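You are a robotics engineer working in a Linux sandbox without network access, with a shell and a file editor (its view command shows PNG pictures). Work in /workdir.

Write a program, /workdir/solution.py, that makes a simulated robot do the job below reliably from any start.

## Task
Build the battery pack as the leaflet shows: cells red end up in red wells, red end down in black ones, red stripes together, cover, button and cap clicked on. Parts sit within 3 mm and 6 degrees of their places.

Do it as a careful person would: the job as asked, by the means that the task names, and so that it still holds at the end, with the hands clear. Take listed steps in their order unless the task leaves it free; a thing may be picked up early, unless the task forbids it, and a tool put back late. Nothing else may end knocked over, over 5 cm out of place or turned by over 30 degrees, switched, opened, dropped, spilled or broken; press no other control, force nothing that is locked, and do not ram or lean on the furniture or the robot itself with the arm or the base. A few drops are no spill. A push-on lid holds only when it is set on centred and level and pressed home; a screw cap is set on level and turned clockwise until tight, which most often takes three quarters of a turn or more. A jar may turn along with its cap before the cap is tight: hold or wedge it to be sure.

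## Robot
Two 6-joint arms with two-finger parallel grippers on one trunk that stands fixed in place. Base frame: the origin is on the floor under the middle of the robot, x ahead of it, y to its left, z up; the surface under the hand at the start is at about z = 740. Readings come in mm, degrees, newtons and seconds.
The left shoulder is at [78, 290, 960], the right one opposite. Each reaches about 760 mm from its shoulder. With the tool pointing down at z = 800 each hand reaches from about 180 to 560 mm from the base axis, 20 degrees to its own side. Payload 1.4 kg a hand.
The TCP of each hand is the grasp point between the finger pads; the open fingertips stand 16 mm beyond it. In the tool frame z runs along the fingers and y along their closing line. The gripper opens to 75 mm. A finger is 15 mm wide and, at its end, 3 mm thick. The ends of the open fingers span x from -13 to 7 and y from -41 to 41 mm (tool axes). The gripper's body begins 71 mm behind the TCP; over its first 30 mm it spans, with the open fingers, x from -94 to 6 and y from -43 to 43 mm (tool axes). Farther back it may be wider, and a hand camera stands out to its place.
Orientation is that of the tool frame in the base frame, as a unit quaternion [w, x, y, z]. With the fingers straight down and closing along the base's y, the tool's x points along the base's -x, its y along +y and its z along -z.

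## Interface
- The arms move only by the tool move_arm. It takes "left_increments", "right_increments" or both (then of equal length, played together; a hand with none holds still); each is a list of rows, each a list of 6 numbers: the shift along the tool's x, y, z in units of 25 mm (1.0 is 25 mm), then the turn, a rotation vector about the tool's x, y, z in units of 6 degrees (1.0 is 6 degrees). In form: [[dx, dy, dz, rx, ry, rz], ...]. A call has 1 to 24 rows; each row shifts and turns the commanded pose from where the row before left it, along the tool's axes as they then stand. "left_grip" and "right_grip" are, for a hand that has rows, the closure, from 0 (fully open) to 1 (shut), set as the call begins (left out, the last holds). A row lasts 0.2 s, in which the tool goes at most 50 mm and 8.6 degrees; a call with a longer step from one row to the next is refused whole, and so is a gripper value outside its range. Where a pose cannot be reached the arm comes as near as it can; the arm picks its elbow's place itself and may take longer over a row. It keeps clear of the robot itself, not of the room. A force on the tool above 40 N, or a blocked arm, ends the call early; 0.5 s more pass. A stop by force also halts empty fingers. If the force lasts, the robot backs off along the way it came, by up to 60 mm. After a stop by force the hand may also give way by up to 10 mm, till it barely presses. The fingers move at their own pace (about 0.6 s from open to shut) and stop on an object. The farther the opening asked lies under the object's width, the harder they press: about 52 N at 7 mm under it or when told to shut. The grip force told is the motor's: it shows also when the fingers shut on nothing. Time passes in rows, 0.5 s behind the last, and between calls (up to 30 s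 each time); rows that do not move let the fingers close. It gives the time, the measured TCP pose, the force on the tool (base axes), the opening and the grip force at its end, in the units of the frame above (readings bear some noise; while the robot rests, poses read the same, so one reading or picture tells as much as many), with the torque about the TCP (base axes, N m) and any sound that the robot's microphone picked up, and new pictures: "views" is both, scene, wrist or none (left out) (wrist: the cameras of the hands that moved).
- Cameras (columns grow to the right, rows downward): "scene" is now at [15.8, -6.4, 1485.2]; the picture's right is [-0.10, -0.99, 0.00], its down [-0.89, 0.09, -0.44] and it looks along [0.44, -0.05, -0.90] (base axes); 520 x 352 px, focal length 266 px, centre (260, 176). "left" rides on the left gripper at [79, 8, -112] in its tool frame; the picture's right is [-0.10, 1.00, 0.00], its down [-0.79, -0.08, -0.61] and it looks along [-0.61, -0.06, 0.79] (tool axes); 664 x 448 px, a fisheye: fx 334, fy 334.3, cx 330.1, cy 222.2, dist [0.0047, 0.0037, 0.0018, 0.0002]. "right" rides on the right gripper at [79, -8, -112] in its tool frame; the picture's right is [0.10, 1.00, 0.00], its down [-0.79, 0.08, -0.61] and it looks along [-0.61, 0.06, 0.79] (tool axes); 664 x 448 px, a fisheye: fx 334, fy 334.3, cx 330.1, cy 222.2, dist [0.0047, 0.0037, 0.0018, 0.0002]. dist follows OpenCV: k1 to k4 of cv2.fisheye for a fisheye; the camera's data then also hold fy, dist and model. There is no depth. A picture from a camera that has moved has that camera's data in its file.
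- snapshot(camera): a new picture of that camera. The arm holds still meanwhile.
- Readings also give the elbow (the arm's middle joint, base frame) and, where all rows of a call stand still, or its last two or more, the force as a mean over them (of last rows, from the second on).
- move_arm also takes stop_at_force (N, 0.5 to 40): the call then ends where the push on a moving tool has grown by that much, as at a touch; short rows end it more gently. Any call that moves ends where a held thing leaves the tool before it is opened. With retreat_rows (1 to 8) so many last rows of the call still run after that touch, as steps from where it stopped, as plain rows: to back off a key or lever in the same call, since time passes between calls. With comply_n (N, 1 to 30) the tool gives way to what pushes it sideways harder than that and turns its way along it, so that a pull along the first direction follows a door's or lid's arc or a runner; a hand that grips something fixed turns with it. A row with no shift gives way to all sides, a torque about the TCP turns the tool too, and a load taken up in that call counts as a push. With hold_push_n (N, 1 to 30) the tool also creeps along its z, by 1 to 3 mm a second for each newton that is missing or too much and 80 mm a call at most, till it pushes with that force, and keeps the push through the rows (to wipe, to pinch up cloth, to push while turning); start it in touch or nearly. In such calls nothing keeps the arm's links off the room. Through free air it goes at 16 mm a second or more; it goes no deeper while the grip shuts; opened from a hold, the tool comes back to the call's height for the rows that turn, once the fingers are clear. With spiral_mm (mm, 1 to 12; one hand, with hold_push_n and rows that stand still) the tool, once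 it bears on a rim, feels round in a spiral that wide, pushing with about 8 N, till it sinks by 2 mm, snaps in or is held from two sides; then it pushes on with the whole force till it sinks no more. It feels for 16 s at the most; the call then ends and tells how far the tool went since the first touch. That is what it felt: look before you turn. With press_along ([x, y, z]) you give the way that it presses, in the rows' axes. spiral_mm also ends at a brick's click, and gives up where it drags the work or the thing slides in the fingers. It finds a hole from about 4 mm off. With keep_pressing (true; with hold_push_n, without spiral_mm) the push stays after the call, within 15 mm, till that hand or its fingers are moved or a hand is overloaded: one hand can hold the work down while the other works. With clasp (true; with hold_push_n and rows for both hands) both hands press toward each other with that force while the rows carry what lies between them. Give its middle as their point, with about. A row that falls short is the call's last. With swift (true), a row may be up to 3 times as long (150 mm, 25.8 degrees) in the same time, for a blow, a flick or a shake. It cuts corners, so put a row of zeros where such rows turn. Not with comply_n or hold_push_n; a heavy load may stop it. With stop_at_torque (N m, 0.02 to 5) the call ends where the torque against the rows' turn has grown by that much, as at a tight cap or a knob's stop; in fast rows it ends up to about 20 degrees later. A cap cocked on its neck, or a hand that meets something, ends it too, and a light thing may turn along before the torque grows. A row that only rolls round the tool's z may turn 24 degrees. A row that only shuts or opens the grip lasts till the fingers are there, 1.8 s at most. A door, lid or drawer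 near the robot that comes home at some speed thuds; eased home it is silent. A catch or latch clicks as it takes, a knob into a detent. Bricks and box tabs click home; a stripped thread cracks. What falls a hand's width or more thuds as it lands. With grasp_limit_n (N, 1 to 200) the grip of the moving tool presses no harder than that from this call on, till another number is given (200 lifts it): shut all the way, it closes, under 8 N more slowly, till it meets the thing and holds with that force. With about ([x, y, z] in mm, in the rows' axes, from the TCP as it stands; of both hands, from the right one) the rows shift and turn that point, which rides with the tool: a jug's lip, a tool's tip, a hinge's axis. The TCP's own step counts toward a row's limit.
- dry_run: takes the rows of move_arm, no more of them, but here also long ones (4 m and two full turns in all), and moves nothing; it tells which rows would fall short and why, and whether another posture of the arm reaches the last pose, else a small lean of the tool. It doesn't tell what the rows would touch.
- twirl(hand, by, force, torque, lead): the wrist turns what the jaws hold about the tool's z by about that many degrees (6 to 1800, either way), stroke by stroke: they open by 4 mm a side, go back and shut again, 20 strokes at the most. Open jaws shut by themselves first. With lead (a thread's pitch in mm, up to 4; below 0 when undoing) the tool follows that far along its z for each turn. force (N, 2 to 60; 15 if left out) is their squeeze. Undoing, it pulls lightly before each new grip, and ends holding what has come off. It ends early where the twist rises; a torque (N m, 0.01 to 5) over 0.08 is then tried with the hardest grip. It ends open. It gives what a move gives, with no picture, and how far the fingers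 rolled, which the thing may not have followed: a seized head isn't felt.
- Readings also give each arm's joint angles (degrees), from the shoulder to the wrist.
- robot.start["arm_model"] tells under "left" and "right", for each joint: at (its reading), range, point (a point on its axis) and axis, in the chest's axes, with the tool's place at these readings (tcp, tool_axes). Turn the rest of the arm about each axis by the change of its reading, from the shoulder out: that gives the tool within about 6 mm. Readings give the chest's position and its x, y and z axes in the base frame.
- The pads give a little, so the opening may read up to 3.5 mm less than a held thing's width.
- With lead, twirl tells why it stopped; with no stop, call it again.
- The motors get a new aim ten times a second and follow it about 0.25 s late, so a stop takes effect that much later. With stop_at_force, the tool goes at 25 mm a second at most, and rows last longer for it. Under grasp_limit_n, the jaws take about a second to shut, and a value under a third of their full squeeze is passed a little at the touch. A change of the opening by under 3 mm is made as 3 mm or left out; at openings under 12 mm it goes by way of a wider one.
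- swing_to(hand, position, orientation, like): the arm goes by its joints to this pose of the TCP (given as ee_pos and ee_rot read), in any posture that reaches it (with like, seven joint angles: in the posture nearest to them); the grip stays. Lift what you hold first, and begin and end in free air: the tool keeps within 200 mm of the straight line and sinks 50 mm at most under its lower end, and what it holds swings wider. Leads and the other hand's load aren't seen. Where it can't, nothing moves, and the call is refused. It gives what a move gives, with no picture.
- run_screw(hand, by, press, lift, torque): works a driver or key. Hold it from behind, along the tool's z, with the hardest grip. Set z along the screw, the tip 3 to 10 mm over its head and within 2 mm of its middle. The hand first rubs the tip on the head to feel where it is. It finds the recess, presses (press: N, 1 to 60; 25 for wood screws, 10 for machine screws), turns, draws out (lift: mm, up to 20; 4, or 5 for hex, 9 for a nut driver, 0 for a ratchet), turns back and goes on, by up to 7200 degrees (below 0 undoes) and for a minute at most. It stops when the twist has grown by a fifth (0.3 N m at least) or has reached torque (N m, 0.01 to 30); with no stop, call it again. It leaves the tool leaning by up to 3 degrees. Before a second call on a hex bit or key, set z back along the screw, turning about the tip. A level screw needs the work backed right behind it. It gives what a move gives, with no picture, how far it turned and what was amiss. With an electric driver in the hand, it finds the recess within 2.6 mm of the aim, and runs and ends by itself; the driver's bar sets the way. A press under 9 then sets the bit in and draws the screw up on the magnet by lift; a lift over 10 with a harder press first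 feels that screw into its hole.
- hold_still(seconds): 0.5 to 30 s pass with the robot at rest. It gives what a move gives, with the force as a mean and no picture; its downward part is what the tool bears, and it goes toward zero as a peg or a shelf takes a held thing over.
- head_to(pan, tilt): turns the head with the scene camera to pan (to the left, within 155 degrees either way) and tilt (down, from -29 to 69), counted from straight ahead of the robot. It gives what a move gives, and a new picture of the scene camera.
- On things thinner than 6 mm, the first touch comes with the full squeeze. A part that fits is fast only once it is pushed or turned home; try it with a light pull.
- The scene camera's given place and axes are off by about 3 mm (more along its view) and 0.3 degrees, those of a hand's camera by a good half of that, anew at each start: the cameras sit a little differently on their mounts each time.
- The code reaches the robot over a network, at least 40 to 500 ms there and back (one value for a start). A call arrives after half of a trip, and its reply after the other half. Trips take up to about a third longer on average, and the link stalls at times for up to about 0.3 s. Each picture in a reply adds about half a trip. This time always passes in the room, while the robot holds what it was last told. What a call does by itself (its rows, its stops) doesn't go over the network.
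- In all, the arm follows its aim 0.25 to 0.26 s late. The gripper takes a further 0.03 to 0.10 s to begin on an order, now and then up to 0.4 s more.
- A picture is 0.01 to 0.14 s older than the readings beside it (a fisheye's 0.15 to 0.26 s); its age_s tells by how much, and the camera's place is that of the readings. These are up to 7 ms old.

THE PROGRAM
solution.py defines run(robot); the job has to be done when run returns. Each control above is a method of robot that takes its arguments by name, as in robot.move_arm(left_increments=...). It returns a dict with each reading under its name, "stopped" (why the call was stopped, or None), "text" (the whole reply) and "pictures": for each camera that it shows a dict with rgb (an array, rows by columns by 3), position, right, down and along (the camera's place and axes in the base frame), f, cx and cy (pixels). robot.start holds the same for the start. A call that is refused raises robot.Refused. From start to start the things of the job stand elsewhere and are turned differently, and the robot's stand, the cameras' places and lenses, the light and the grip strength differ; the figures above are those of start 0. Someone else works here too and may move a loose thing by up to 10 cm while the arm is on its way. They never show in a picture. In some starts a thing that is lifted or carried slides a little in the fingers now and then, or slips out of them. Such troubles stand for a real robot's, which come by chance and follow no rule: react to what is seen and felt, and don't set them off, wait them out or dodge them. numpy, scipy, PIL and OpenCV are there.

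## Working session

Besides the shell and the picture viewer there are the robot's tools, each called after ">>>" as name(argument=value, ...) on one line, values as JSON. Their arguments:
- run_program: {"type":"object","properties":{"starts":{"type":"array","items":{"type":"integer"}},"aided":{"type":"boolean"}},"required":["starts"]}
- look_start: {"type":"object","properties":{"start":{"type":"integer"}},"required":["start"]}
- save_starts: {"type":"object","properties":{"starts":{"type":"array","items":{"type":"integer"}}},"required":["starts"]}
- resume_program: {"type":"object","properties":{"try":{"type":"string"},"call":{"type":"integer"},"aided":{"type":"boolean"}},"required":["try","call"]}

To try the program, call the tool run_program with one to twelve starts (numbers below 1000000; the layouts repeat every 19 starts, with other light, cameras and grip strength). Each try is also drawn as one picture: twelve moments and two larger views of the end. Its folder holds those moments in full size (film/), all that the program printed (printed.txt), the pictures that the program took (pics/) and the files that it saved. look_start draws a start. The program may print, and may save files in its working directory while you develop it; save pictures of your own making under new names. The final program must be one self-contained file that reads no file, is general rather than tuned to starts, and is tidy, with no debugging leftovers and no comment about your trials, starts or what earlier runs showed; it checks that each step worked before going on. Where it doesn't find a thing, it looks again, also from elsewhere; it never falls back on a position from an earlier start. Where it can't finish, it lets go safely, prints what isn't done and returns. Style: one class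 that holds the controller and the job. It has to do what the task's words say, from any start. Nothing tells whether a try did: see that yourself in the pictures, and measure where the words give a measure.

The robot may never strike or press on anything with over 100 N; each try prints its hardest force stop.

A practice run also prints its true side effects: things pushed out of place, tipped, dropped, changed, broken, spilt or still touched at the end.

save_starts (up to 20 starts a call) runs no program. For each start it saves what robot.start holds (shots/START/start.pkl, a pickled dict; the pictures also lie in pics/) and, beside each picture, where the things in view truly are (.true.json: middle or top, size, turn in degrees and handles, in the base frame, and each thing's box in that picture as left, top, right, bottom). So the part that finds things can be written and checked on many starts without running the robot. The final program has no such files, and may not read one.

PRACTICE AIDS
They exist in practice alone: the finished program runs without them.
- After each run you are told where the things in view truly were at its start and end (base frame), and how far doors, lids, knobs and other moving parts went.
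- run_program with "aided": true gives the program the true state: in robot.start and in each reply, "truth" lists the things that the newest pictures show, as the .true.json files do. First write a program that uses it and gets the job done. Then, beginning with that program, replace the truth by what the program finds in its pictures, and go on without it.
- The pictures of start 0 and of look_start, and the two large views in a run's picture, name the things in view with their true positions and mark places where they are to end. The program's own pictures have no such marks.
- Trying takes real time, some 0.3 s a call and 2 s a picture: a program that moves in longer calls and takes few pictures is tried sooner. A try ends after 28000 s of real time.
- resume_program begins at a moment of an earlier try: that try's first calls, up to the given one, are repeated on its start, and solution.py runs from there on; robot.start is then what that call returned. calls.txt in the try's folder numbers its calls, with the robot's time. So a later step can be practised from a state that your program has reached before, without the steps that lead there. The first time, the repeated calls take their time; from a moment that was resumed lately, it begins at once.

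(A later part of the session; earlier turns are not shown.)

```bash
cd /workdir && cat src/l_job.py && cat src/c_parts.py && cat dev/tray.py && cat t13.py
```

```text
    # ------------------------------------------------------------ taking and setting down

    def take(self, part, move):
        """Grasps a loose part and lifts it."""
        hand, grasp, part.pose = move.hand, move.grasp, move.taken
        met, _ = stages(grasp, part.pose, move.skew)
        self.attempt, self.focus = (hand, met), part.pose[:3, 3]
        view = self.go_to(hand, met @ shift(z=-BACK_OFF), move.opening)
        for back, cov in ((20, spread(1.5, 1.5, 0.5, 0.7, 0.7, 2)), (0, spread(0.7, 0.7, 0.3, 0.3, 0.3, 1))):
            if self.mistaken(part, view):
                self.attempt = None
                raise Setback(f"the {part.model.name} lies otherwise")
            gone = [part] * (self.refit(part, [view], cov) is False) + self.gone([view])
            if gone:
                self.loose = [t for t in self.loose if t not in gone]
                self.attempt, self.focus = self.attempt if part in gone else None, gone[0].pose[:3, 3]
                raise Setback(f"the {gone[0].model.name} is not where it was")
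            met, shut = stages(grasp, part.pose, move.skew)
            if back:
                self.approach(hand, met @ shift(z=-back), 11)
                view = self.look(hand)
        for step, leeway in ((6, 0), (2, 3), (2, 4.5)):
            if length(self.tool(hand)[:3, 3] - met[:3, 3]) > leeway:
                self.glide(hand, met, step=step)
        miss = twist_between(np.eye(4), inv(met) @ self.tool(hand))
        if length(miss[:3]) < 6:
            self.set_jaws(hand, 0)
        self.loose.remove(part)
        if not -4.5 < self.opening(hand) - grasp.width < 2.5:
            self.set_jaws(hand, move.opening)
            self.glide(hand, met @ shift(z=-BACK_OFF), step=12)
            raise Setback(f"the jaws missed the {part.model.name}")
        miss = moved(np.eye(4), miss * (1, 0, 1, 0, 1, 0))
        in_tool = inv(grasp.held @ miss)
        self.arms[hand].held = Record(model=part.model, grasp=grasp, gripped=in_tool, in_tool=in_tool)
        self.glide(hand, shut @ miss, shift(z=move.lift) @ shut @ miss, look=True)
        self.look(hand)

    def let_go(self, hand, opening):
        """Eases off and opens the jaws."""
        self.arms[hand].held = None
        self.push(hand, np.zeros((1, 3)))
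        self.set_jaws(hand, opening)

    def set_down(self, hand, left):
        """Sets the held part down on the board at a given pose."""
        held = self.arms[hand].held
        met, shut = stages(held.grasp, left)
        rest = shut @ inv(held.grasp.held)
        self.attempt, self.focus = (hand, met), left[:3, 3]
        self.go_to(hand, shift(z=22) @ rest @ inv(held.in_tool))
        self.glide(hand, shift(z=-2.5) @ rest @ inv(held.in_tool), step=5)
        self.let_go(hand, held.grasp.opening)
        met = self.tool(hand) @ inv(shut) @ met
        self.glide(hand, met, met @ shift(z=-BACK_OFF), step=10, look=True)
        part = thing(held.model, left)
        self.loose.append(part)
        if self.refit(part, [self.look(hand)], spread(3, 3, 0.5, 1, 1, 4)) is False:
            self.loose.remove(part)
            raise Setback(f"the {part.model.name} did not stay as it was set down")

    def put_aside(self, hand):
        """Sets the held part down wherever there is room."""
        held = self.arms[hand].held
        spots = free_spots(self.bench.pose, self.obstacles(), np.hypot(*held.model.high[:2]))
        places, costs, tips = resting_places(held.model, spots)
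        tools = np.array([stages(held.grasp, place)[0] for place in places])
        costs = costs + TIP_COST * tips + barred_cost(hand, tools, self.barred)
        costs += posture_cost(hand, self.arms[hand].calibration, tools, held.grasp.opening, np.full(len(tools), LIFT))
        for k in np.argsort(costs)[:np.isfinite(costs).sum()]:
            if np.isfinite(crowding_cost(tools[k, None], held.grasp.opening, self.obstacles(), 1.5)):
                return self.set_down(hand, places[k])
        raise Stuck(f"there is no room to set the {held.model.name} down")

    # ------------------------------------------------------------ putting parts into the pack

    def place_of(self, seat, view=None):
        """Where a seat is now; with a view, after a new measurement of what it sits on."""
        base = next(t for t in self.pack if t.model is seat.base)
        if view and self.refit(base, [view], spread(0.7, 0.7, 0.2, 0.1, 0.1, 0.5)):
            frame = base.pose @ inv(base.seat.place @ base.way_round)
            frame = shift(*frame[:2, 3], self.bench.pose[2, 3]) @ turn("z", heading(frame[:3, 0]))
            for t in self.pack:
                t.pose = frame @ t.seat.place @ t.way_round
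        return self.pack[0].pose @ seat.place

    def height_over(self, hand, seat):
        """How far the held part's middle is above where it belongs."""
        carried = self.tool(hand) @ self.arms[hand].held.in_tool
        return (apply(carried, seat.part.middle) - apply(self.place_of(seat), seat.part.middle))[2]

    def lower(self, hand, seat, aim):
        """Lowers the held part toward its seat in short stretches, as far as it goes. Tells whether it is down."""
        height = self.height_over(hand, seat)
        while True:
            goal = max(height - 16, seat.drop - 3)
            self.glide(hand, aim(height - 2), aim(goal), step=3, look=True)
            self.look(hand)
            height = self.height_over(hand, seat)
            if height > goal + 7 or goal <= seat.drop - 3:
                return height < seat.drop + min(0.55 * seat.rise, 3.5)

    def check_hold(self, hand, tool):
        """A part that has slid in the fingers goes on only if they hold it as before and can follow it to its seat."""
        held, opening = self.arms[hand].held, self.opening(hand)
        if length(twist_between(inv(held.grasp.held), held.in_tool)[3:]) > 6 or opening < held.grasp.width - 4.5:
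            cost = posture_cost(hand, self.arms[hand].calibration, tool[None], opening, np.full(1, HOVER))
            cost += crowding_cost(tool[None], opening, self.obstacles(), -3)
            if opening < held.grasp.width - 4.5 or np.isinf(cost):
                raise Setback(f"the {held.model.name} has slid too far")

    def work_in(self, hand, seat, way_round):
        """Brings the held part down into its seat. Where it lands on the rim, it feels round, then aims anew."""
        held, offset = self.arms[hand].held, OFFSETS[0]

        def aim(height, aside=0.0):
            away = pose(offset + height * UP + aside * self.pack[0].pose[:3, 0])
            return away @ self.place_of(seat) @ way_round @ inv(held.in_tool)

        self.attempt = hand, aim(seat.drop)
        self.check_hold(hand, aim(seat.drop))
        self.place_of(seat, self.go_to(hand, aim(seat.rise + HOVER, seat.aside)))
        self.check_hold(hand, aim(seat.drop))
        for offset in OFFSETS:
            self.approach(hand, aim(seat.rise + 5, seat.aside), 4)
            self.place_of(seat, self.look(hand))
            if self.lower(hand, seat, aim):
                return
            height = self.height_over(hand, seat)
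            self.push(hand, SPIRAL - 3 * UP, aim(height))
            if self.height_over(hand, seat) < min(height, seat.rise) - 1 and self.lower(hand, seat, aim):
                return
            self.glide(hand, aim(seat.rise + 10), step=8)
        raise Setback(f"the {seat.part.name} does not go in")

    def press_home(self, hand):
        """Bears down, harder each time, until the part clicks."""
        for most in (15, 24, 30):
            if not self.clicked:
                self.push(hand, -np.outer([*np.linspace(4, most, 5), most, most, most, most / 2, 2], UP))

    def press_on(self, part):
        """Presses a part home with shut fingertips."""
        touch = plan_touch(apply(part.pose, part.seat.press), self.obstacles(part), self.calibrations(), self.barred)
        if np.isinf(touch.cost):
            raise Setback(f"the {part.model.name} is out of reach")
        hand, tool = self.attempt = touch.hand, touch.tool
        self.go_to(hand, shift(z=LIFT) @ tool, 0)
        self.glide(hand, shift(z=-1) @ tool, step=4)
        self.press_home(hand)
        self.glide(hand, shift(z=BACK_OFF) @ tool, step=10)

    def sits(self, part, view):
        """Whether a part is seen in its place, the right way round. In doubt, a picture from elsewhere decides."""
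        if self.mistaken(part, view):
            return False
        views, middle = [view], pose(part.model.middle)
        for slack, doubt in ((0.8, 1), (1, 2.5)):
            self.place_of(part.seat, view)
            shown = self.refit(part, views, spread(1, 1, 2, 1.5, 1.5, 1.5) * doubt ** 2)
            error = twist_between(self.place_of(part.seat) @ part.way_round @ middle, part.pose @ middle)
            off = length(error[:2]), abs(error[2]), length(error[3:5] if part.model is CELL else error[3:])
            if shown and (off < slack * np.array(part.seat.tolerance)).all():
                return True
            if slack < 1:
                view = self.look_at(apply(part.pose, part.model.middle), 220, unlike=views) or view
                views.append(view)
        if not shown:
            self.loose.remove(part)
        return False

    def insert(self, seat, move):
        """Works the held part into its seat, lets go, and checks that it sits or has clicked on."""
        hand, held = move.hand, self.arms[move.hand].held
        way_round = inv(shift(z=seat.drop) @ self.place_of(seat)) @ move.left
        self.focus, self.clicked = move.left[:3, 3], False
        self.work_in(hand, seat, way_round)
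        if seat.press and length(apply(inv(held.in_tool), PADS)[:2]) < 15:
            self.press_home(hand)
        self.let_go(hand, held.grasp.width + SNUG)
        self.glide(hand, self.tool(hand) @ shift(z=-BACK_OFF), step=10, look=True)
        part = thing(seat.part, self.place_of(seat) @ way_round, seat=seat, way_round=way_round)
        self.loose.append(part)
        view = self.look(hand)
        if not (seat.press and self.clicked or self.sits(part, view)):
            raise Setback(f"the {seat.part.name} does not sit in its place")
        if seat.press and not self.clicked:
            self.press_on(part)
        if seat.press and not self.clicked:
            self.unclicked = part
            raise Setback(f"the {seat.part.name} did not click")
        part.pose = self.place_of(seat) @ way_round
        self.loose.remove(part)
        self.pack.append(part)

    # ------------------------------------------------------------ the job

    def plan(self, seat, goal):
        """The part that is easiest to bring to a seat, with its first move. One loose on the pack comes first."""
        parts = [t for t in self.loose if t.model is seat.part]
        to_pack, bounds = inv(self.pack[0].pose), TRAY.high + (5, 5, 200)
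        on_pack = [t for t in parts if (abs(apply(to_pack @ t.pose, t.model.middle)) < bounds).all()]
        alike = [t for t in parts if t.pose[2, 2] * goal.pose[2, 2] > 0.5]
        for some, cramped in ((on_pack, True), (alike, False), (parts, False), (parts, True)):
            plans = [(part, plan_moves(part, goal, self.obstacles(part), self.bench.pose, self.calibrations(),
                                       self.barred, max(LIFT, (seat.rise + 8) * (part in on_pack)), cramped))
                     for part in some]
            if any(moves for _, moves in plans):
                return min(((part, moves[0]) for part, moves in plans if moves), key=lambda plan: plan[1].cost)
        return None, None

    def advance(self, seat):
        """Makes the next move toward filling a seat. Tells whether it is filled."""
        goal = Record(pose=shift(z=seat.drop) @ self.place_of(seat), rise=seat.rise - seat.drop)
        for part in self.loose:
            if part.model is seat.part is BUTTON:
                self.find_top(part)
        part, move = self.plan(seat, goal)
        if move is None:
            for part in [t for t in self.loose if t.model is seat.part]:
                self.focus, self.barred = part.pose[:3, 3], self.barred[1:]
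                self.loose.remove(part)
            raise Setback(f"no {seat.part.name} can be taken")
        self.take(part, move)
        if move.seats:
            self.insert(seat, move)
        else:
            self.set_down(move.hand, move.left)
        return move.seats

    def recover(self, near_first):
        """Empties the hands and finds what is missing."""
        for hand, arm in self.arms.items():
            if arm.held:
                self.put_aside(hand)
        if near_first:
            self.search_near(self.focus)
        if self.missing():
            self.search_everywhere()

    def install(self, seat):
        """Brings a part to its seat, and tries in other ways after each setback."""
        troubled = False
        for count in range(1, 13):
            try:
                self.attempt = None
                if troubled:
                    self.recover(near_first=count % 4 > 0)
                troubled = False
                if self.advance(seat):
                    return
            except (Setback, self.robot.Refused, np.linalg.LinAlgError):
                troubled = True
                self.bar_attempt()
        raise Stuck(f"the {seat.part.name} could not be put in its place")

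    def withdraw(self):
        """Sets down whatever is held, and takes both arms aside."""
        for hand, arm in self.arms.items():
            for _ in range(3):
                try:
                    if arm.held:
                        self.put_aside(hand)
                except (Setback, Stuck):
                    self.bar_attempt()
            if arm.held:
                self.let_go(hand, arm.held.grasp.opening)
        for hand, arm in self.arms.items():
            if not arm.parked:
                self.park(hand)

    def build(self):
        try:
            self.find_furniture()
            self.search_everywhere()
            self.find_red_end()
            for seat in SEATS:
                self.install(seat)
        except Exception as reason:
            print(f"Stopped: {reason}. Not in place:", ", ".join(seat.part.name for seat in SEATS[len(self.pack[1:]):]))
        finally:
            self.withdraw()


def run(robot):
    PackBuilder(robot).build()
# ---------------------------------------------------------------- the things on the bench
# A part's frame has its origin in the middle of its foot and x along the pack, with the red end at -x.

BOARD, TABLE, OAK, PAPER = (215, 195, 150), (118, 93, 68), (186, 146, 95), (225, 218, 200)
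SLATE, BLACK, WHITE, WELL, DARK = (80, 85, 92), (57, 57, 56), (232, 228, 208), (122, 108, 104), (20, 20, 20)
RED, GREEN, LACQUER, STRIPE, TEAL = (215, 78, 64), (100, 150, 93), (62, 132, 77), (225, 92, 78), (50, 90, 90)
COPPER, YELLOW, ORANGE, STEEL, LABEL = (155, 88, 44), (215, 175, 45), (238, 128, 50), (175, 175, 175), (200, 175, 115)
TAB = (130, 55, 30)

BOARD_SIZE, BOARD_MIDDLE, BOARD_HEIGHT = (800, 290), (0, -30), 12
RACK_HOLES = [(-240 + 50 * i, -75 + 27 * j) for i in range(-2, 3) for j in (-1, 1)]
PITCH = 21.5
WELLS = [(PITCH * i, PITCH * j / 2, i % 2 == 0) for j in (1, -1) for i in range(2, -3, -1)]  # x, y, whether it is red
PINS = ((-32.2, -21), (52.5, 21))
POCKETS = ((-43, 16.1), (-10.75, 37.5), (32.25, 37.5))  # x of each bus bar, and its length

GROUND = model([prism(rect(1200, 785, at=(60, 162)), -50, -BOARD_HEIGHT, TABLE)], step=1000)
BENCH = model([prism(rect(*BOARD_SIZE, at=BOARD_MIDDLE), -BOARD_HEIGHT, 0, BOARD),
               prism(rect(140.3, 76.1, 10.6), 0, 6.8, OAK, [prism(rect(122, 57.8, 3), 0.2, 6.81, DARK)]),
               prism(rect(236, 88, at=(-240, -75)), 0, 17.8, OAK,
                     [prism(disc(19.8, at, 12), 0.5, 17.81, (100, 75, 45)) for at in RACK_HOLES])], step=5)
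FIXTURES = model([*BENCH.solids[1:], prism(rect(112, 49, at=(165, -115)), 0, 9, OAK)], step=1000)
LEAFLET = model([prism(rect(297, 420, at=(148.5, 0)), -3, 0, PAPER, frame=turn("y", -60))], step=8)
SURROUNDINGS = model([prism(rect(100, 2000, at=(720, 0)), -50, 900, STEEL),  # the walls to the right and behind
                      prism(rect(2000, 100, at=(0, 610)), -50, 900, STEEL),
                      loft(np.c_[disc(216, (542, 138), 10), np.full(10, -12)],  # a heap of cloth
                           np.c_[disc(130, (545, 135), 10), np.full(10, 120)], TEAL)], step=1000)
STAND = model([prism(rect(3000, 3000), -50, -BOARD_HEIGHT - 0.5, STEEL)], step=1000)
FLOORS = (GROUND, BENCH, STAND)
TRUNK = model([prism(rect(400, 860, at=(-40, 0)), 845, 860, BLACK),  # the robot's shelf and arm feet, in the base frame
               *(prism(disc(90, (60, y), 8), 860, 1000, BLACK) for y in (-300, 300))], step=1000)
TRAY = model([prism(rect(119.5, 55.2, 3.8), 0, 14.2, SLATE, [prism(rect(112.1, 47.7, 2), 3.3, 14.21, SLATE)]),
              *side_patches(rect(12.3, 9.4, at=(-49.8, 9.5)), 27.6, RED)])
TRAY_STRIPES = model(TRAY.solids[1:])
CRADLE = model([prism(rect(112.3, 48.1, 4), 0, 24.6, WHITE,
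                      [prism(disc(18.3, (x, y)), 3, 24.61, WELL) for x, y, _ in WELLS]),
                *(mark for x, _, red in WELLS[:5]
                  for mark in side_patches(rect(16, 8.5, at=(x, 20.2)), 24.05, RED if red else BLACK))])
CELL = model([prism(disc(18), 0, 58, GREEN), prism(disc(18), 58, 65, RED), patch(disc(7.2, sides=12), 65, STEEL, True),
              patch(disc(14, sides=12), 0, STEEL, True, turn("x", 180))], step=1.3)
CARRIER = model([prism(rect(112, 47.6, 3.3), 0, 10.7, BLACK),
                 prism(rect(107, 42.3), 10.7, 13.3, BLACK,
                       [prism(rect(size + 2.8, 39.3, at=(x, 0)), 10.6, 13.31, BLACK) for x, size in POCKETS]),
                 patch(rect(2, 35.6, at=(-55, 0)), 13.3, RED),
                 *side_patches(rect(12.3, 10.6, at=(-46, 5.4)), 23.8, RED),
                 *(patch(disc(8.5, (x, y), 12), 10.7, STEEL) for x, y, _ in WELLS),
                 *(prism(disc(5.2, (x, s * y), 8), 10.7, 24.7, BLACK) for x, y in PINS for s in (-1, 1)),
                 *(prism(disc(3, at, 6), 24.7, 28.7, BLACK) for at in PINS)])
NARROW_BAR, WIDE_BAR = (model([prism(rect(size, 36.4), 0, 0.6, COPPER, shiny=True),
                               prism(rect(13.7, 1.2), 0.6, 12.6, TAB, shiny=True)], step=1.3) for size in (16.1, 37.5))
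CIRCUIT = model([prism(rect(111.8, 48.9), 0, 1.2, LACQUER,
                       [prism(disc(3.8, at, 10), -0.01, 1.21, DARK) for at in PINS], True),
                 prism(rect(25.3, 25.4, at=(-11, 0)), 1.2, 17.4, BLACK),
                 patch(rect(10.2, 38.3, at=(-48.8, 0)), 1.2, STRIPE),
                 *(patch(rect(20.2, 1.8, at=(-11, y)), 17.4, LABEL) for y in (-9, -3, 3, 9)),
                 *(prism(rect(a, b, at=(x, y)), 1.2, 1.7, BLACK) for a, b, x, y in (
                     (6, 12, -35, 4), (10, 10, 16, 8), (8, 6, 16, -10), (8, 6, 32, -9), (12, 4, 34, 9),
                     (4, 14, 45, 0)))])
COVER = model([prism(rect(120.1, 57, 4), 0, 79, SLATE, [prism(rect(116, 53), -0.01, 79.01, DARK)]),
               prism(rect(120, 56.8), 79, 81, SLATE, [prism(rect(29, 29, at=(-11, 0)), 78.99, 81.01, DARK)]),
               *(prism(rect(77.4, 5.8, at=(-17.1, y)), 81, 85.6, BLACK) for y in (-23, 23)),
               prism(rect(21.6, 30.9, 3, (42.4, 0)), 81, 86, BLACK,
                     [prism(rect(17.1, 24.7, 1, (42.4, 0)), 80.9, 86.01, BLACK)]),
               *side_patches(rect(12.3, 78.2, at=(-50.1, 39.1)), 28.5, RED),
               *side_patches(rect(62, 15.3, at=(8, 41.6)), 28.5, LABEL)])
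CAP = model([prism(rect(34, 34, 3.3), 0, 12.7, YELLOW)], step=1.3)
BUTTON = model([prism(rect(16.1, 23.9, 2.2), 0, 15.5, ORANGE)], step=1.0)
RIB_PITCH = 4.0  # three low ribs run along the button's top

# The hand, in the tool frame. A finger's sections: z, front and back in x, thickness.
FINGER_SECTIONS = ((15.1, 6.2, -5.9, 2.7), (-11.4, 6.1, -25.8, 7.5), (-50.5, 6.2, -48.1, 23.6), (-66, 6.2, -56, 23.6))


def finger(side):
    cuts = [np.array([(front, 0, z), (front, side * thick, z), (back, side * thick, z), (back, 0, z)])
            for z, front, back, thick in FINGER_SECTIONS]
    return model([loft(a, b, BLACK) for a, b in zip(cuts, cuts[1:])], step=1.0)


FINGERS = {side: finger(side) for side in (-1, 1)}
PALM = model([prism(rect(110, 140, at=(-44, 0)), -130, -61, BLACK)], step=100)


def thing(shape, T, **facts):
    return Record(model=shape, pose=T, **facts)


def hand_things(tool, opening):
    return [thing(FINGERS[s], tool @ shift(y=s * opening / 2)) for s in (-1, 1)] + [thing(PALM, tool)]


def run(robot):
    b=_begin(robot); b.find_furniture(); T=b.pack[0].pose; b.pack[0].pose=T@REVERSED
    b.search_everywhere(); look=b.look; seen=[]
    b.look=lambda h:(seen.append(look(h)),seen[-1])[1]
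    b.find_red_end(); print('flipped back',np.allclose(T,b.pack[0].pose),'missing',len(b.missing()),'other end %.2f'%presence(thing(TRAY_STRIPES,T@REVERSED),seen[-1],b.things()))
    b.pack[0].pose=T@REVERSED; print('own end %.2f'%presence(thing(TRAY_STRIPES,T),seen[-1],b.things()))
    _dump(dict(survey=[Record(**{**vars(v)}) for v in b.survey],things=b.things()),'sv.pkl')
from rv import *
ims=[]
for s in (0,1,2,9,14,18):
    d,L=looks('30_%d'%s); n=max(L); v,things=get(d,L,n); tray=[t for t in things if t.model is TRAY][0]
    ims.append(overlay(v,[],[],sc=2,size=(520,300),at=tray.pose[:3,3],lab=str(s)))
    print(apply(inv(tray.pose),v.pose[:3,3]))
tile(ims,3)
```

```bash
cd /workdir && cat src/d_vision.py && cat src/g_paths.py
```

```text
# ---------------------------------------------------------------- pictures

def make_view(picture, camera_pose=None):
    """A picture with its lens and camera pose; x of that pose is right, y down, z ahead."""
    if camera_pose is None:
        axes = Rotation.from_matrix(np.array([picture["right"], picture["down"], picture["along"]]).T)
        camera_pose = pose(picture["position"], axes.as_matrix())
    fisheye = picture.get("model") == "fisheye"
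    return Record(rgb=np.asarray(picture["rgb"], np.uint8), pose=camera_pose, gain=np.ones(3, np.float32),
                  focal=np.array([picture["f"], picture.get("fy", picture["f"])]),
                  centre=np.array([picture["cx"], picture["cy"]]) - (0.0 if fisheye else 0.5),
                  dist=np.array(picture["dist"]) if fisheye else None, blockers=[])


def lens_factor(view, theta):
    k, t2 = view.dist, theta * theta
    return 1 + t2 * (k[0] + t2 * (k[1] + t2 * (k[2] + t2 * k[3])))


def project(view, points):
    p = (points - view.pose[:3, 3]) @ view.pose[:3, :3]
    if view.dist is None:
        scale = 1 / np.maximum(p[..., 2], 1.0)
    else:
        r = np.hypot(p[..., 0], p[..., 1]) + 1e-9
        theta = np.arctan2(r, p[..., 2])
        scale = theta * lens_factor(view, np.minimum(theta, 1.5)) / r
    return p[..., :2] * scale[..., None] * view.focal + view.centre


def rays_through(view, pixels):
    p = (pixels - view.centre) / view.focal
    if view.dist is None:
        return unit(np.c_[p, np.ones(len(p))]) @ view.pose[:3, :3].T
    theta = r = np.hypot(p[:, 0], p[:, 1]) + 1e-9
    for _ in range(4):
        theta = r / lens_factor(view, theta)
    return np.c_[p * (np.sin(theta) / r)[:, None], np.cos(theta)] @ view.pose[:3, :3].T


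def in_picture(view, pixels, border=3):
    height, width = view.rgb.shape[:2]
    inside = ((pixels > border) & (pixels < [width - 1 - border, height - 1 - border])).all(-1)
    return inside & (np.linalg.norm(pixels - view.centre, axis=-1) < 1.06 * view.focal[0]
                     if view.dist is not None else True)


def sample(image, pixels):
    """The image's values at pixels given as an array of two axes."""
    pixels = pixels.astype(np.float32)
    return cv2.remap(image, pixels[..., 0], pixels[..., 1], cv2.INTER_LINEAR, borderMode=cv2.BORDER_REPLICATE)


def smoothed(view, sigma):
    return cv2.GaussianBlur(view.rgb.astype(np.float32), (0, 0), sigma) * view.gain


def expected_edges(view, targets, others, most=900):
    """The edges of the targets that this view should show, with the change of colour across each."""
    eye, parts = view.pose[:3, 3], []
    for index, thing in enumerate(targets):
        m = thing.model
        facing = np.einsum("nij,nj->ni", m.normals, unit(apply(inv(thing.pose), eye) - m.points)) > 0
        sharp = (m.normals[:, 0] * m.normals[:, 1]).sum(1) < 0.7
        k = np.flatnonzero((facing[:, 0] != facing[:, 1]) & (sharp | ~m.hollow) | sharp & (facing[:, 0] | m.hollow))
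        parts.append((apply(thing.pose, m.points[k]), m.tangents[k] @ thing.pose[:3, :3].T,
                      np.full(len(k), index), sharp[k]))
    points, tangents, owner, sharp = (np.concatenate(c) for c in zip(*parts))
    pixels = project(view, points)
    along = project(view, points + 0.1 * tangents) - pixels
    along_share = np.linalg.norm(along, axis=1) * np.linalg.norm(points - eye, axis=1) / (0.1 * view.focal[0])
    k = np.flatnonzero(in_picture(view, pixels) & (along_share > 0.2))
    if len(k) > 3 * most:
        k = np.sort(np.random.default_rng(0).choice(k, 3 * most, replace=False))
    points, pixels, owner, sharp, across = points[k], pixels[k], owner[k], sharp[k], unit(along[k])[:, ::-1] * [1, -1]
    things = [*targets, *others, *view.blockers]
    offsets = np.array([-1.5, -0.1, 0.1, 1.5])[:, None, None]
    hit = cast(things, eye, rays_through(view, (pixels + offsets * across).reshape(-1, 2)), len(targets))
    depth, met, colour = hit.depth.reshape(4, -1), hit.thing.reshape(4, -1), hit.colour.reshape(4, -1, 3)
    gap = depth - np.linalg.norm(points - eye, axis=1)
    own = ((met[1:3] == owner) & (abs(gap[1:3]) < np.where(sharp, 1, 5) + depth[1:3].clip(0, 2000) / 250)).any(0)
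    free = ((met == owner) | (gap > -4)).all(0)
    change, shiny = colour[3] - colour[0], hit.shiny.reshape(4, -1)[[0, 3]].any(0)
    contrast = np.linalg.norm(change, axis=1) / (np.linalg.norm(colour[3] + colour[0], axis=1) / 2 + 60)
    is_edge = np.linalg.norm(colour[2] - colour[1], axis=1) > 0.4 * np.linalg.norm(change, axis=1)
    k = np.flatnonzero(own & free & is_edge & (contrast > 0.09))
    return Record(points=points[k], pixels=pixels[k], across=across[k], change=unit(change[k]), shiny=shiny[k],
                  contrast=contrast[k], view=view)


def edge_motion(edges, pivot):
    """How the edges' pixels move with a twist of their things about the pivot."""
    view, arm = edges.view, edges.points - pivot
    by_shift = np.stack([project(view, edges.points + 0.01 * e) - edges.pixels for e in np.eye(3)], -1) / 0.01
    return np.concatenate([by_shift, np.radians(np.cross(arm[:, None], by_shift))], -1)


def edge_strength(edges, slope, brightness):
    """How well colour slopes, one row for each edge point, agree with the expected change."""
    size = np.linalg.norm(slope, axis=-1)
    agreed = np.maximum(np.einsum("nkc,nc->nk", slope, edges.change), 0.25 * size)
    return np.where(edges.shiny[:, None], size, agreed) / (brightness + 60)


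def edge_candidates(edges, reach):
    """The three likeliest places of each edge point along its normal: offsets and weights."""
    steps = np.arange(-reach - 1, reach + 1.1, 0.5)
    image, along = smoothed(edges.view, 0.6), edges.across[:, None, ::-1] * [1, -1]
    line = edges.pixels[:, None] + steps[:, None] * edges.across[:, None]
    profile = sum(sample(image, line + s * along) for s in (-1, 0, 1)) / 3
    slope = (profile[:, 3:] - profile[:, :-3]) / 1.5
    score = edge_strength(edges, slope, np.linalg.norm(profile[:, 3:] + profile[:, :-3], axis=-1) / 2)
    raw = np.linalg.norm(slope, axis=-1)
    raw = np.where(edges.shiny[:, None], raw, np.maximum(np.einsum("nkc,nc->nk", slope, edges.change), 0.25 * raw))
    before, here, after = raw[:, :-2], raw[:, 1:-1], raw[:, 2:]
    peak = np.where((here > before) & (here >= after), score[:, 1:-1], 0)
    fine = 0.25 * (before - after) / np.minimum(before - 2 * here + after, -1e-6)
    best = np.argsort(-peak, 1)[:, :3]
    offset = np.take_along_axis(steps[2:-3] + 0.25 + fine, best, 1)
    strength = np.take_along_axis(peak, best, 1)
    usual = 0.012 + 0.06 * np.minimum(edges.contrast, 1)[:, None]
    return offset, strength ** 2 / (strength ** 2 + usual ** 2)


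def rough_twist(all_edges, motions, centre, cov, rounds=4, count=700):
    """The twist, drawn from the given spread, that lays most edges on slopes of their pictures."""
    rng, root = np.random.default_rng(0), np.linalg.cholesky(cov + 1e-9 * np.eye(6))
    best, width = np.zeros(6), 1.0
    wobble = np.sqrt(np.mean(np.concatenate([((m @ root) ** 2).sum((1, 2)) for m in motions])))
    for _ in range(rounds):
        draws = best + width * rng.standard_normal((count, 6)) * (np.arange(count) > 0)[:, None]
        score = -0.01 * (draws ** 2).sum(1) * sum(min(len(m), 250) for m in motions) / 6
        sigma = float(np.clip(wobble * width / 6, 1.0, 4.0))
        for edges, motion in zip(all_edges, motions):
            k = np.unique(np.linspace(0, len(motion) - 1, 250).astype(int))
            image = smoothed(edges.view, sigma)
            at = edges.pixels[k, None] + np.einsum("nij,kj->nki", motion[k], centre + draws @ root.T)
            a, b = (sample(image, at + s * sigma * edges.across[k, None]) for s in (-1, 1))
            strength = edge_strength(Record(change=edges.change[k], shiny=edges.shiny[k]), b - a,
                                     np.linalg.norm(a + b, axis=-1) / 2)
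            score += (strength / (strength + 0.04 + 0.25 * edges.contrast[k, None])).sum(0)
        best, width = draws[score.argmax()], width * 0.45
    return centre + root @ best


def fit_twist(find_edges, start, cov, sign=1, search=False, reaches=(5, 3)):
    """Refines a pose by edges. find_edges(pose) lists the edges expected in each view at that pose.

    sign is 1 for the pose of a thing and -1 for that of the camera. The result tells the pose, what the
    edges alone know of it (information), its covariance and the share of edge points that were met.
    """
    T, prior = start, np.linalg.inv(cov)
    fit = Record(pose=T, information=np.zeros((6, 6)), cov=cov, support=0.0, count=0)
    for reach in ((None,) if search else ()) + tuple(reaches):
        all_edges = [e for e in find_edges(T) if len(e.points) > 2]
        if not all_edges:
            return fit
        motions = [sign * edge_motion(e, T[:3, 3]) for e in all_edges]
        home = twist_between(T, start)
        if reach is None:
            T = moved(T, rough_twist(all_edges, motions, home, cov))
            continue
        J = np.concatenate([np.einsum("nij,ni->nj", m, e.across) for e, m in zip(all_edges, motions)])
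        offset, weight = (np.concatenate(c) for c in zip(*[edge_candidates(e, reach) for e in all_edges]))
        trust = np.concatenate([np.full(len(m), min(1, 60 / len(m)) / 0.5 ** 2) for m in motions])
        step = np.zeros(6)
        for sigma in np.geomspace(reach / 1.6, 0.7, 8):
            share = weight * np.exp(-0.5 * ((offset - (J @ step)[:, None]) / sigma) ** 2)
            total = share.sum(1)
            share = share / (total + 0.05)[:, None] * weight * trust[:, None]
            information = (J * share.sum(1)[:, None]).T @ J
            step = np.linalg.solve(information + prior, J.T @ (share * offset).sum(1) + prior @ home)
        T = moved(T, step)
        met = (weight * (abs(offset - (J @ step)[:, None]) < 1.2)).max(1)
        fit = Record(pose=T, information=information, cov=np.linalg.inv(information + prior),
                     support=float(met.mean()), count=len(met))
    return fit


def fit_things(things, views, others, cov, search=False, reaches=(5, 3)):
    """The pose of a thing, and of any that move with it, from views whose cameras are known."""
    middle = things[0].pose @ pose(things[0].model.middle)

    def find_edges(T):
        trial = [thing(t.model, T @ inv(middle) @ t.pose) for t in things]
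        return [expected_edges(v, trial, others) for v in views]

    fit = fit_twist(find_edges, middle, cov, 1, search, reaches)
    fit.pose = fit.pose @ pose(-things[0].model.middle)
    return fit


def from_elsewhere(view, T):
    """The view with another guess of its camera's pose. What blocks the view rides with the camera."""
    blockers = [thing(b.model, T @ inv(view.pose) @ b.pose) for b in view.blockers]
    return Record(**{**vars(view), "pose": T, "blockers": blockers})


def fit_camera(view, marks, others, cov, search=False, reaches=(5, 3)):
    """The pose of a camera from things whose poses are known."""
    return fit_twist(lambda T: [expected_edges(from_elsewhere(view, T), marks, others)],
                     view.pose, cov, -1, search, reaches)


# ---------------------------------------------------------------- room to move

def finger_cloud():
    """Balls (x, y, z, radius) that cover the finger at +y when the jaws are shut."""
    sections, balls = np.array(FINGER_SECTIONS), []
    for z in (16, 12, 8, 3, -3, -11, -20, -30, -40, -50, -62):
        front, back, thick = (np.interp(-z, -sections[:, 0], sections[:, k]) for k in (1, 2, 3))
        back = min(back, 2 - 0.98 * (16 - z))
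        gap = 4 + (16 - z) / 10
        balls += [(x, y, z, (16 - z) / 30) for x in np.linspace(back, front, int((front - back) / gap) + 2)
                  for y in np.linspace(0, thick, int(thick / 12) + 2)]
    return np.array(balls)


FINGER_CLOUD = finger_cloud()
PALM_CLOUD = np.array([(x, y, z, 12) for x in np.linspace(-85, -2, 7) for y in np.linspace(-45, 45, 7)
                       for z in (-73, -92)]
                      + [(x, 0, -140, 18) for x in range(0, 81, 16)]
                      + [(86, y, -121, 32) for y in (-8, 8)]
                      + [(-44, 0, -125, 42), (-44, 0, -170, 48), (-44, 0, -230, 70)], float)
SIGHT_LINE = np.linspace((79, 0, -140, 0), (0, 0, 15, 0), 30)  # from the camera, as it draws near, to the fingertips
BODY_BALLS = [(88, 9, 0, -122, 28), (-43, 0, 0, -169, 45),  # the left hand: x, y, how y goes with the jaws, z, radius
              *((x, side * y, side * with_jaws, z, radius) for side in (-1, 1) for x, y, with_jaws, z, radius in (
                  (2, 1, 1, 9, 20), (-10, 0, 1, -18, 32), (-6, 12, 1, -53, 31), (-77, 7, 1, -63, 36),
                  (-10, 25, 0, -74, 32), (-68, 17, 0, -79, 44)))]


def hand_cloud(opening):
    one = FINGER_CLOUD + (0, opening / 2, 0, 0)
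    return np.vstack([one, one * (1, -1, 1, 1), PALM_CLOUD])


OUTLINE = ConvexHull(hand_cloud(40)[:, :3] + np.outer(hand_cloud(40)[:, 3], (0, 0, 1))).vertices


def part_cloud(shape, T):
    """Points on a part's edges, for a part that lies at T in the tool frame."""
    points = shape.points[~shape.hollow]
    points = points[np.unique(np.round(points / 7), axis=0, return_index=True)[1]]
    return np.c_[apply(T, points), np.zeros(len(points))]


def distance_to(points, things, most, filled=True):
    """How far points are from the nearest of the things, up to a limit; their hollows may count as filled."""
    gap, low, high = np.full(len(points), float(most)), points.min(0), points.max(0)
    for t in things:
        middle = apply(t.pose, t.model.middle)
        if length(middle - middle.clip(low, high)) > t.model.radius + most:
            continue
        local = apply(inv(t.pose), points)
        near = np.flatnonzero(((local > t.model.low - most) & (local < t.model.high + most)).all(1))
        for solid in t.model.solids if len(near) else ():
            if not solid.painted:
                pieces = (solid,) if filled else (solid, *solid.holes)
                outside, *in_holes = ((local[near] @ s.normals.T - s.offsets).max(1) for s in pieces)
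                gap[near] = np.minimum(gap[near], np.max([outside, *np.negative(in_holes)], 0))
    return gap


def clearance(tools, cloud, things, most=40):
    """The room that is left round a cloud of balls, for each of the tool poses."""
    points, gap = apply(tools, cloud[:, :3]), np.empty(np.shape(tools)[:-2] + (len(cloud),))
    for group in (cloud[:, 3] <= 12, cloud[:, 3] > 12):
        if group.any():
            some, limit = points[..., group, :], most + cloud[group, 3].max()
            gap[..., group] = distance_to(some.reshape(-1, 3), things, limit).reshape(some.shape[:-1])
    return np.minimum((gap - cloud[:, 3]).min(-1), most)


def body_room(hand, q, opening):
    """How far the hand is from where the robot would stop it short of its shelf or of the arm's foot."""
    tool, room = tool_at(hand, q), np.inf
    for x, y, with_jaws, z, radius in BODY_BALLS:
        aside = SIDE[hand] * np.asarray(y + with_jaws * opening / 2)
        ball = apply(tool, (x, 0, z)) + aside[..., None] * tool[..., :3, 1]
        shelf = length(np.maximum(abs(ball) - (151, 422, 851), 0))
        foot = length(ball[..., :2] - (61, 300 * SIDE[hand])) - 48
        room = np.minimum(room, np.minimum(shelf, foot) - radius)
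    return room


def travelled(tools):
    """The way covered along tool poses; a turn counts as the way of the hand's far corners."""
    twist = twist_between(tools[:-1], tools[1:])
    return np.r_[0, np.cumsum(np.maximum(length(twist[:, :3]), 5.0 * length(twist[:, 3:])) + 1e-6)]


def resampled(values, at, places):
    return np.stack([np.interp(places, at, column) for column in values.T], -1)


def raised(hand, calibration, q, height):
    """Joint angles along a lift: out from under the shelf, and in toward the shoulder where the reach ends."""
    T, way = true_tool(hand, calibration, q), [q]
    inward = unit((np.multiply(SHOULDER, (1, SIDE[hand], 1)) - T[:3, 3]) * (1, 1, 0))
    for up in np.linspace(0, height, int(np.ceil(height / 15)) + 1)[1:]:
        out = np.clip(220 - T[0, 3], 0, up) * (T[2, 3] < 860 and abs(T[1, 3]) < 480)
        options = readings_for(hand, calibration, pose((out, 0, up) + np.outer(np.arange(0, 160, 4), inward)) @ T)
        fine = np.flatnonzero(range_left(options) > min(2, range_left(q)) - 0.01)
        way += [options[fine[0]]] if len(fine) else []
    return way


def swing(hand, first, last, opening):
    """Joint angles from first to last, with the arm reaching out on the way where the hand would meet the robot."""
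    bulge = np.outer(np.sqrt(1 - np.linspace(-1, 1, 16) ** 2), (0, 1, -1, 0, 0, 0))
    ways = np.linspace(first, last, 16) + np.multiply.outer((0, 8, 16, 24, 32), bulge)
    room = np.where(range_left(ways[:, 1:-1]) > 0, body_room(hand, ways[:, 1:-1], opening), -np.inf)
    return ways[np.minimum(room - 15, 0).sum(1).argmax()]


def find_path(hand, calibration, start, goal, cloud, opening, things, lowest, margin=20):
    """Joint angles from start to goal, up, over and down again, as low as leaves room; with the room left."""
    def room_at(q):
        return np.minimum(clearance(true_tool(hand, calibration, q), cloud, things),
                          body_room(hand, q, opening) + margin - 8)

    ends = true_tool(hand, calibration, np.array([start, goal]))
    lows, at_ends = apply(ends, cloud[:, :3])[..., 2].min(1), room_at(np.array([start, goal]))
    lowest = np.clip(lowest, lows.min(), lows.min() + length(ends[1, :2, 3] - ends[0, :2, 3]) / 2)
    best = None
    for level in lowest + np.r_[0, 20:260:25]:
        first, last = (raised(hand, calibration, q, max(0, level - low)) for q, low in zip((start, goal), lows))
        corners = np.array(first[:-1] + list(swing(hand, first[-1], last[-1], opening)) + last[-2::-1])
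        way = travelled(true_tool(hand, calibration, corners))
        places = np.linspace(0, way[-1], int(way[-1] / 9) + 3)
        path = resampled(corners, way, places)
        room = room_at(path)
        risen, sinking = max(way[len(first) - 1] - 12, 0), min(way[-len(last)] + 12, way[-1])
        under_way = np.maximum([places - risen, sinking - places], 0)
        wanted = np.minimum(margin, (at_ends[:, None] - 1.5 + 0.4 * under_way).min(0))
        found = Record(joints=path, way=places, room=room, lack=(wanted - room).max())
        best = found if best is None or found.lack < best.lack - 1 else best
        if found.lack <= 0:
            break
    return best


def paced(path, fastest=40.0):
    """One set of joint angles for each row: slow at the ends and where room is scarce."""
    step = np.clip(1.2 * path.room, 9, fastest)
    step[[0, -1]] = 7
    step = np.sqrt((step ** 2 + 22 * abs(path.way[:, None] - path.way)).min(1))
    rows = np.r_[0, np.cumsum(np.diff(path.way) * 2 / (step[1:] + step[:-1]))]
    return resampled(path.joints, rows, np.linspace(0, rows[-1], int(np.ceil(rows[-1])) + 1)[1:])


def viewpoints(hand, mount, point, distance):
    """Tool poses from which the hand's camera sees a point clear of the fingers, with their awkwardness."""
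    yaw, lean = (a.ravel() for a in np.meshgrid(np.arange(-100, 101, 20), np.arange(-20, 51, 10)))
    outward = heading(point - np.multiply(SHOULDER, (1, SIDE[hand], 1)))
    seen_at = mount[:3, 3] + distance * np.array([-np.sin(np.radians(16)), 0, np.cos(np.radians(16))])
    tools = pose(point) @ turn("z", outward / 2 + yaw) @ turn("y", -lean) @ POINTING_DOWN @ pose(-seen_at)
    return tools, (yaw / 40) ** 2 + ((lean + 5) / 20) ** 2
```

```bash
cd /workdir && cat src/f_find.py | head -150; ls runs | tail -30; ls runs/030_start0
```

```text
# ---------------------------------------------------------------- finding things

def find_bench(view, board_z):
    """The bench's frame, which lies in the nest, from a picture of the head camera."""
    pixel = 4.0
    xs, ys = np.arange(-50, 950, pixel), np.arange(-850, 850, pixel)
    plane = np.stack([*np.meshgrid(xs, ys, indexing="ij"), np.full((len(xs), len(ys)), board_z)], -1)

    def detail(image):
        image = np.log(image.astype(np.float32) + 20)
        return np.tanh(4 * (cv2.GaussianBlur(image, (0, 0), 1) - cv2.GaussianBlur(image, (0, 0), 6)))

    seen = detail(sample(smoothed(view, 0.6), project(view, plane)))
    around = np.stack([*np.meshgrid(np.arange(-260, 261, pixel), np.arange(-460, 461, pixel), indexing="ij")], -1)
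    rays = unit(np.c_[around.reshape(-1, 2), np.full(around[..., 0].size, -3000.0)])
    fits = []
    for yaw in range(-105, -74, 5):
        things = [thing(shape, turn("z", yaw)) for shape in (GROUND, BENCH, TRAY)]
        drawn = detail(cast(things, 3000 * UP, rays).colour.reshape(*around.shape[:2], 3))
        _, score, _, (column, row) = cv2.minMaxLoc(cv2.matchTemplate(seen, drawn, cv2.TM_CCOEFF_NORMED))
        fits.append((score, shift(xs[row] + 260, ys[column] + 460, board_z) @ turn("z", yaw)))
    T = max(fits, key=lambda fit: fit[0])[1]
    return fit_things([thing(BENCH, T), thing(TRAY, T)], [view], [thing(GROUND, T)],
                      spread(8, 8, 3, 0.01, 0.01, 2), True)


def find_leaflet(view, bench):
    """The leaflet stands on the table behind the board."""
    fits = [fit_things([thing(LEAFLET, bench @ shift(x, 185, -BOARD_HEIGHT + 4) @ turn("z", 90))], [view],
                       [thing(GROUND, bench)], spread(20, 25, 1, 0.5, 0.5, 5), True) for x in range(-120, 121, 60)]
    return max(fits, key=lambda fit: fit.support)


def find_camera(view, marks, others, cov):
    """A camera's pose from things whose poses are known; while in much doubt, the search starts from many guesses."""
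    doubt = np.sqrt(np.trace(cov[3:, 3:]))
    if doubt < 1.5:
        fit = fit_camera(view, marks, others, cov, doubt > 0.6)
        if fit.support > 0.68:
            return fit
        wider = fit_camera(view, marks, others, cov + spread(2, 2, 2, 0.5, 0.5, 0.5), True, (8, 5, 3))
        return wider if wider.support > fit.support + 0.05 else fit
    guess, fits = view.pose, []
    for twist in np.random.default_rng(0).multivariate_normal(np.zeros(6), cov, 40) * (np.arange(40) > 0)[:, None]:
        fits.append(fit_camera(from_elsewhere(view, moved(guess, twist)), marks, others, cov, True, (8, 5, 3)))
        if len(fits) > 2 and max(fit.support for fit in fits) > 0.75:
            break
    return max(fits, key=lambda fit: fit.support)


def balance(view, things):
    """Sets a view's gain so that the board, or else the table, shows its usual colour."""
    height, width = view.rgb.shape[:2]
    pixels = np.stack(np.meshgrid(np.arange(8, width, 16), np.arange(8, height, 16)), -1).reshape(-1, 2)
    pixels = pixels[in_picture(view, pixels)]
    hit = cast([*things, *view.blockers], view.pose[:3, 3], rays_through(view, pixels))
    for colour in (BOARD, TABLE):
        on_it = pixels[(abs(hit.colour - colour) < 1).all(1) & (hit.depth < 900)]
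        if len(on_it) > 25:
            seen = np.percentile(view.rgb[on_it[:, 1], on_it[:, 0]], 60, axis=0)
            view.gain = (np.array(colour) / np.maximum(seen, 10)).astype(np.float32)
            return


# ---------------------------------------------------------------- finding loose parts

UNLIKE = 5.0  # the most that a pixel can differ from a tone
TABLE_TOP = np.stack(np.meshgrid(np.arange(-530, 641, 5), np.arange(-230, 251, 5)), -1)  # in the bench's frame


def tone(rgb):
    """A colour as two hues and a brightness, each in units of its usual scatter."""
    r, g, b = np.moveaxis(np.log(np.asarray(rgb, np.float32) + 12), -1, 0)
    return np.stack([(r - g) / 0.1, (g - b) / 0.15, g / 0.45], -1)


def mismatch(seen, expected, shiny=False):
    """How unlike two tones are, with allowance for glare."""
    change, to_white = seen - expected, tone((255, 255, 250)) - expected
    most = np.where(shiny, np.float32(1), np.float32(0.3))
    glare = np.clip((change * to_white).sum(-1) / (to_white ** 2).sum(-1), 0, most)
    return np.minimum(0.5 * ((change - glare[..., None] * to_white) ** 2).sum(-1) + 2.5 * glare, UNLIKE)


def presence(part, view, others, rival=()):
    """The share of a part's pixels that look more like it than a rival or what is behind; nan if too few can tell."""
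    corners = project(view, np.vstack([apply(t.pose, t.model.corners) for t in (part, *rival)]))
    ticks = np.linspace(corners.min(0), corners.max(0), 45 if rival else 30).T
    pixels = np.stack(np.meshgrid(*ticks), -1).reshape(-1, 2)
    pixels = pixels[in_picture(view, pixels)]
    rays, rest = rays_through(view, pixels), [*others, *view.blockers]
    there, gone = (cast([*some, *rest], view.pose[:3, 3], rays, len(rival)) for some in ([part], rival))
    seen = tone(smoothed(view, 0.6)[tuple(pixels.round().astype(int).T[::-1])])
    unlike_it, unlike_behind = (mismatch(seen, tone(hit.colour), hit.shiny) for hit in (there, gone))
    may_glare = there.shiny & (unlike_behind <= unlike_it) & (unlike_it < 3.5)
    telling = (mismatch(tone(there.colour), tone(gone.colour)) > 1.2) & ~may_glare
    return np.mean((unlike_it < unlike_behind)[telling]) if telling.sum() > 60 else np.nan


def mean_presence(part, views, others):
    """The mean over the views that can tell; nan if none can."""
    return np.mean([share for share in (presence(part, view, others) for view in views) if share >= 0] or np.nan)


def level_at(bench, points):
    """The height of the board or the table under points."""
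    on_board = (abs(apply(inv(bench), points)[..., :2] - BOARD_MIDDLE) < np.divide(BOARD_SIZE, 2)).all(-1)
    return bench[2, 3] - BOARD_HEIGHT * ~on_board


def settled(poses, size, bench):
    """Level boxes of this size, let down onto the board, the table, or the board's edge."""
    local = apply(inv(bench), poses[:, :3, 3])[:, :2] - BOARD_MIDDLE
    beyond = (local - local.clip(-np.divide(BOARD_SIZE, 2), np.divide(BOARD_SIZE, 2))) @ bench[:3, :2].T
    half = abs(np.einsum("ni,nij->nj", unit(beyond), poses[:, :3, :3])) @ size / 2
    slope = np.where(length(beyond) < half, np.minimum(BOARD_HEIGHT / (length(beyond) + half + 1e-6), 0.6), 0)
    drop = level_at(bench, poses[:, :3, 3]) + half * slope + size[2] / 2 - poses[:, 2, 3]
    return moved(poses, np.c_[drop[:, None] * UP, np.cross(UP, unit(beyond)) * np.degrees(np.arcsin(slope))[:, None]])


def unexplained(view, known):
    """A half-size picture: its tones, how ill the known things explain them, and how far off those things are."""
    seen = tone(smoothed(view, 0.8)[::2, ::2])
    pixels = np.stack(np.meshgrid(np.arange(0, view.rgb.shape[1], 4), np.arange(0, view.rgb.shape[0], 4)), -1)
    things = [*known, *view.blockers]
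    hit = cast(things, view.pose[:3, 3], rays_through(view, pixels.reshape(-1, 2)))
    motley = np.array([t.model in (LEAFLET, SURROUNDINGS, STAND, TRUNK, PALM) for t in things] + [True])[hit.thing]
    maps = np.c_[tone(hit.colour), hit.shiny, motley, hit.depth.clip(0, 3000)].reshape(*pixels.shape[:2], 6)
    maps = np.pad(maps.repeat(2, 0).repeat(2, 1), ((2, 2), (2, 2), (0, 0)), "edge").astype(np.float32)
    height, width = seen.shape[:2]
    near = [maps[i:i + height, j:j + width] for i, j in ((2, 2), (1, 1), (1, 4), (4, 1), (4, 4))]
    misfit = np.min([np.minimum(mismatch(seen, m[..., :3], m[..., 3] > 0), UNLIKE - 4.2 * m[..., 4]) for m in near], 0)
    misfit = np.minimum(misfit, mismatch(seen, tone(TEAL)) + 1)
    inside = in_picture(view, np.indices((height, width)).transpose(1, 2, 0)[..., ::-1] * 2)
    depth = np.where(inside, near[0][..., 5], 0)
    return Record(view=view, image=np.dstack([seen, misfit]).astype(np.float32), depth=depth.astype(np.float32))


def read_off(evidence, points):
    """The tone and the misfit at points, given in two axes, and whether each point is in sight."""
    pixels = project(evidence.view, points) / 2
    values = sample(evidence.image, pixels)
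    in_sight = length(points - evidence.view.pose[:3, 3]) < sample(evidence.depth, pixels) + 7
    return values[..., :3], values[..., 3], in_sight


def skin(shape, rest):
    """Points all over a part that rests this way round, with their outward directions and tones."""
    low, high = apply(rest, shape.corners).min(0), apply(rest, shape.corners).max(0)
    rest, size = pose(-(low + high) / 2) @ rest, high - low
027_start82
027_start83
027_start84
027_start86
027_start88
027_start90
027_start92
027_start93
028_start0
028_start2
028_start3
028_start5
029_start102
029_start104
029_start105
029_start107
029_start109
029_start111
029_start112
029_start113
029_start95
029_start96
029_start97
029_start99
030_start0
030_start1
030_start14
030_start18
030_start2
030_start9
calls.txt
film
film.png
log.txt
looks.pkl
pics
plays.pkl
printed.txt
solution.py
sv.pkl
```

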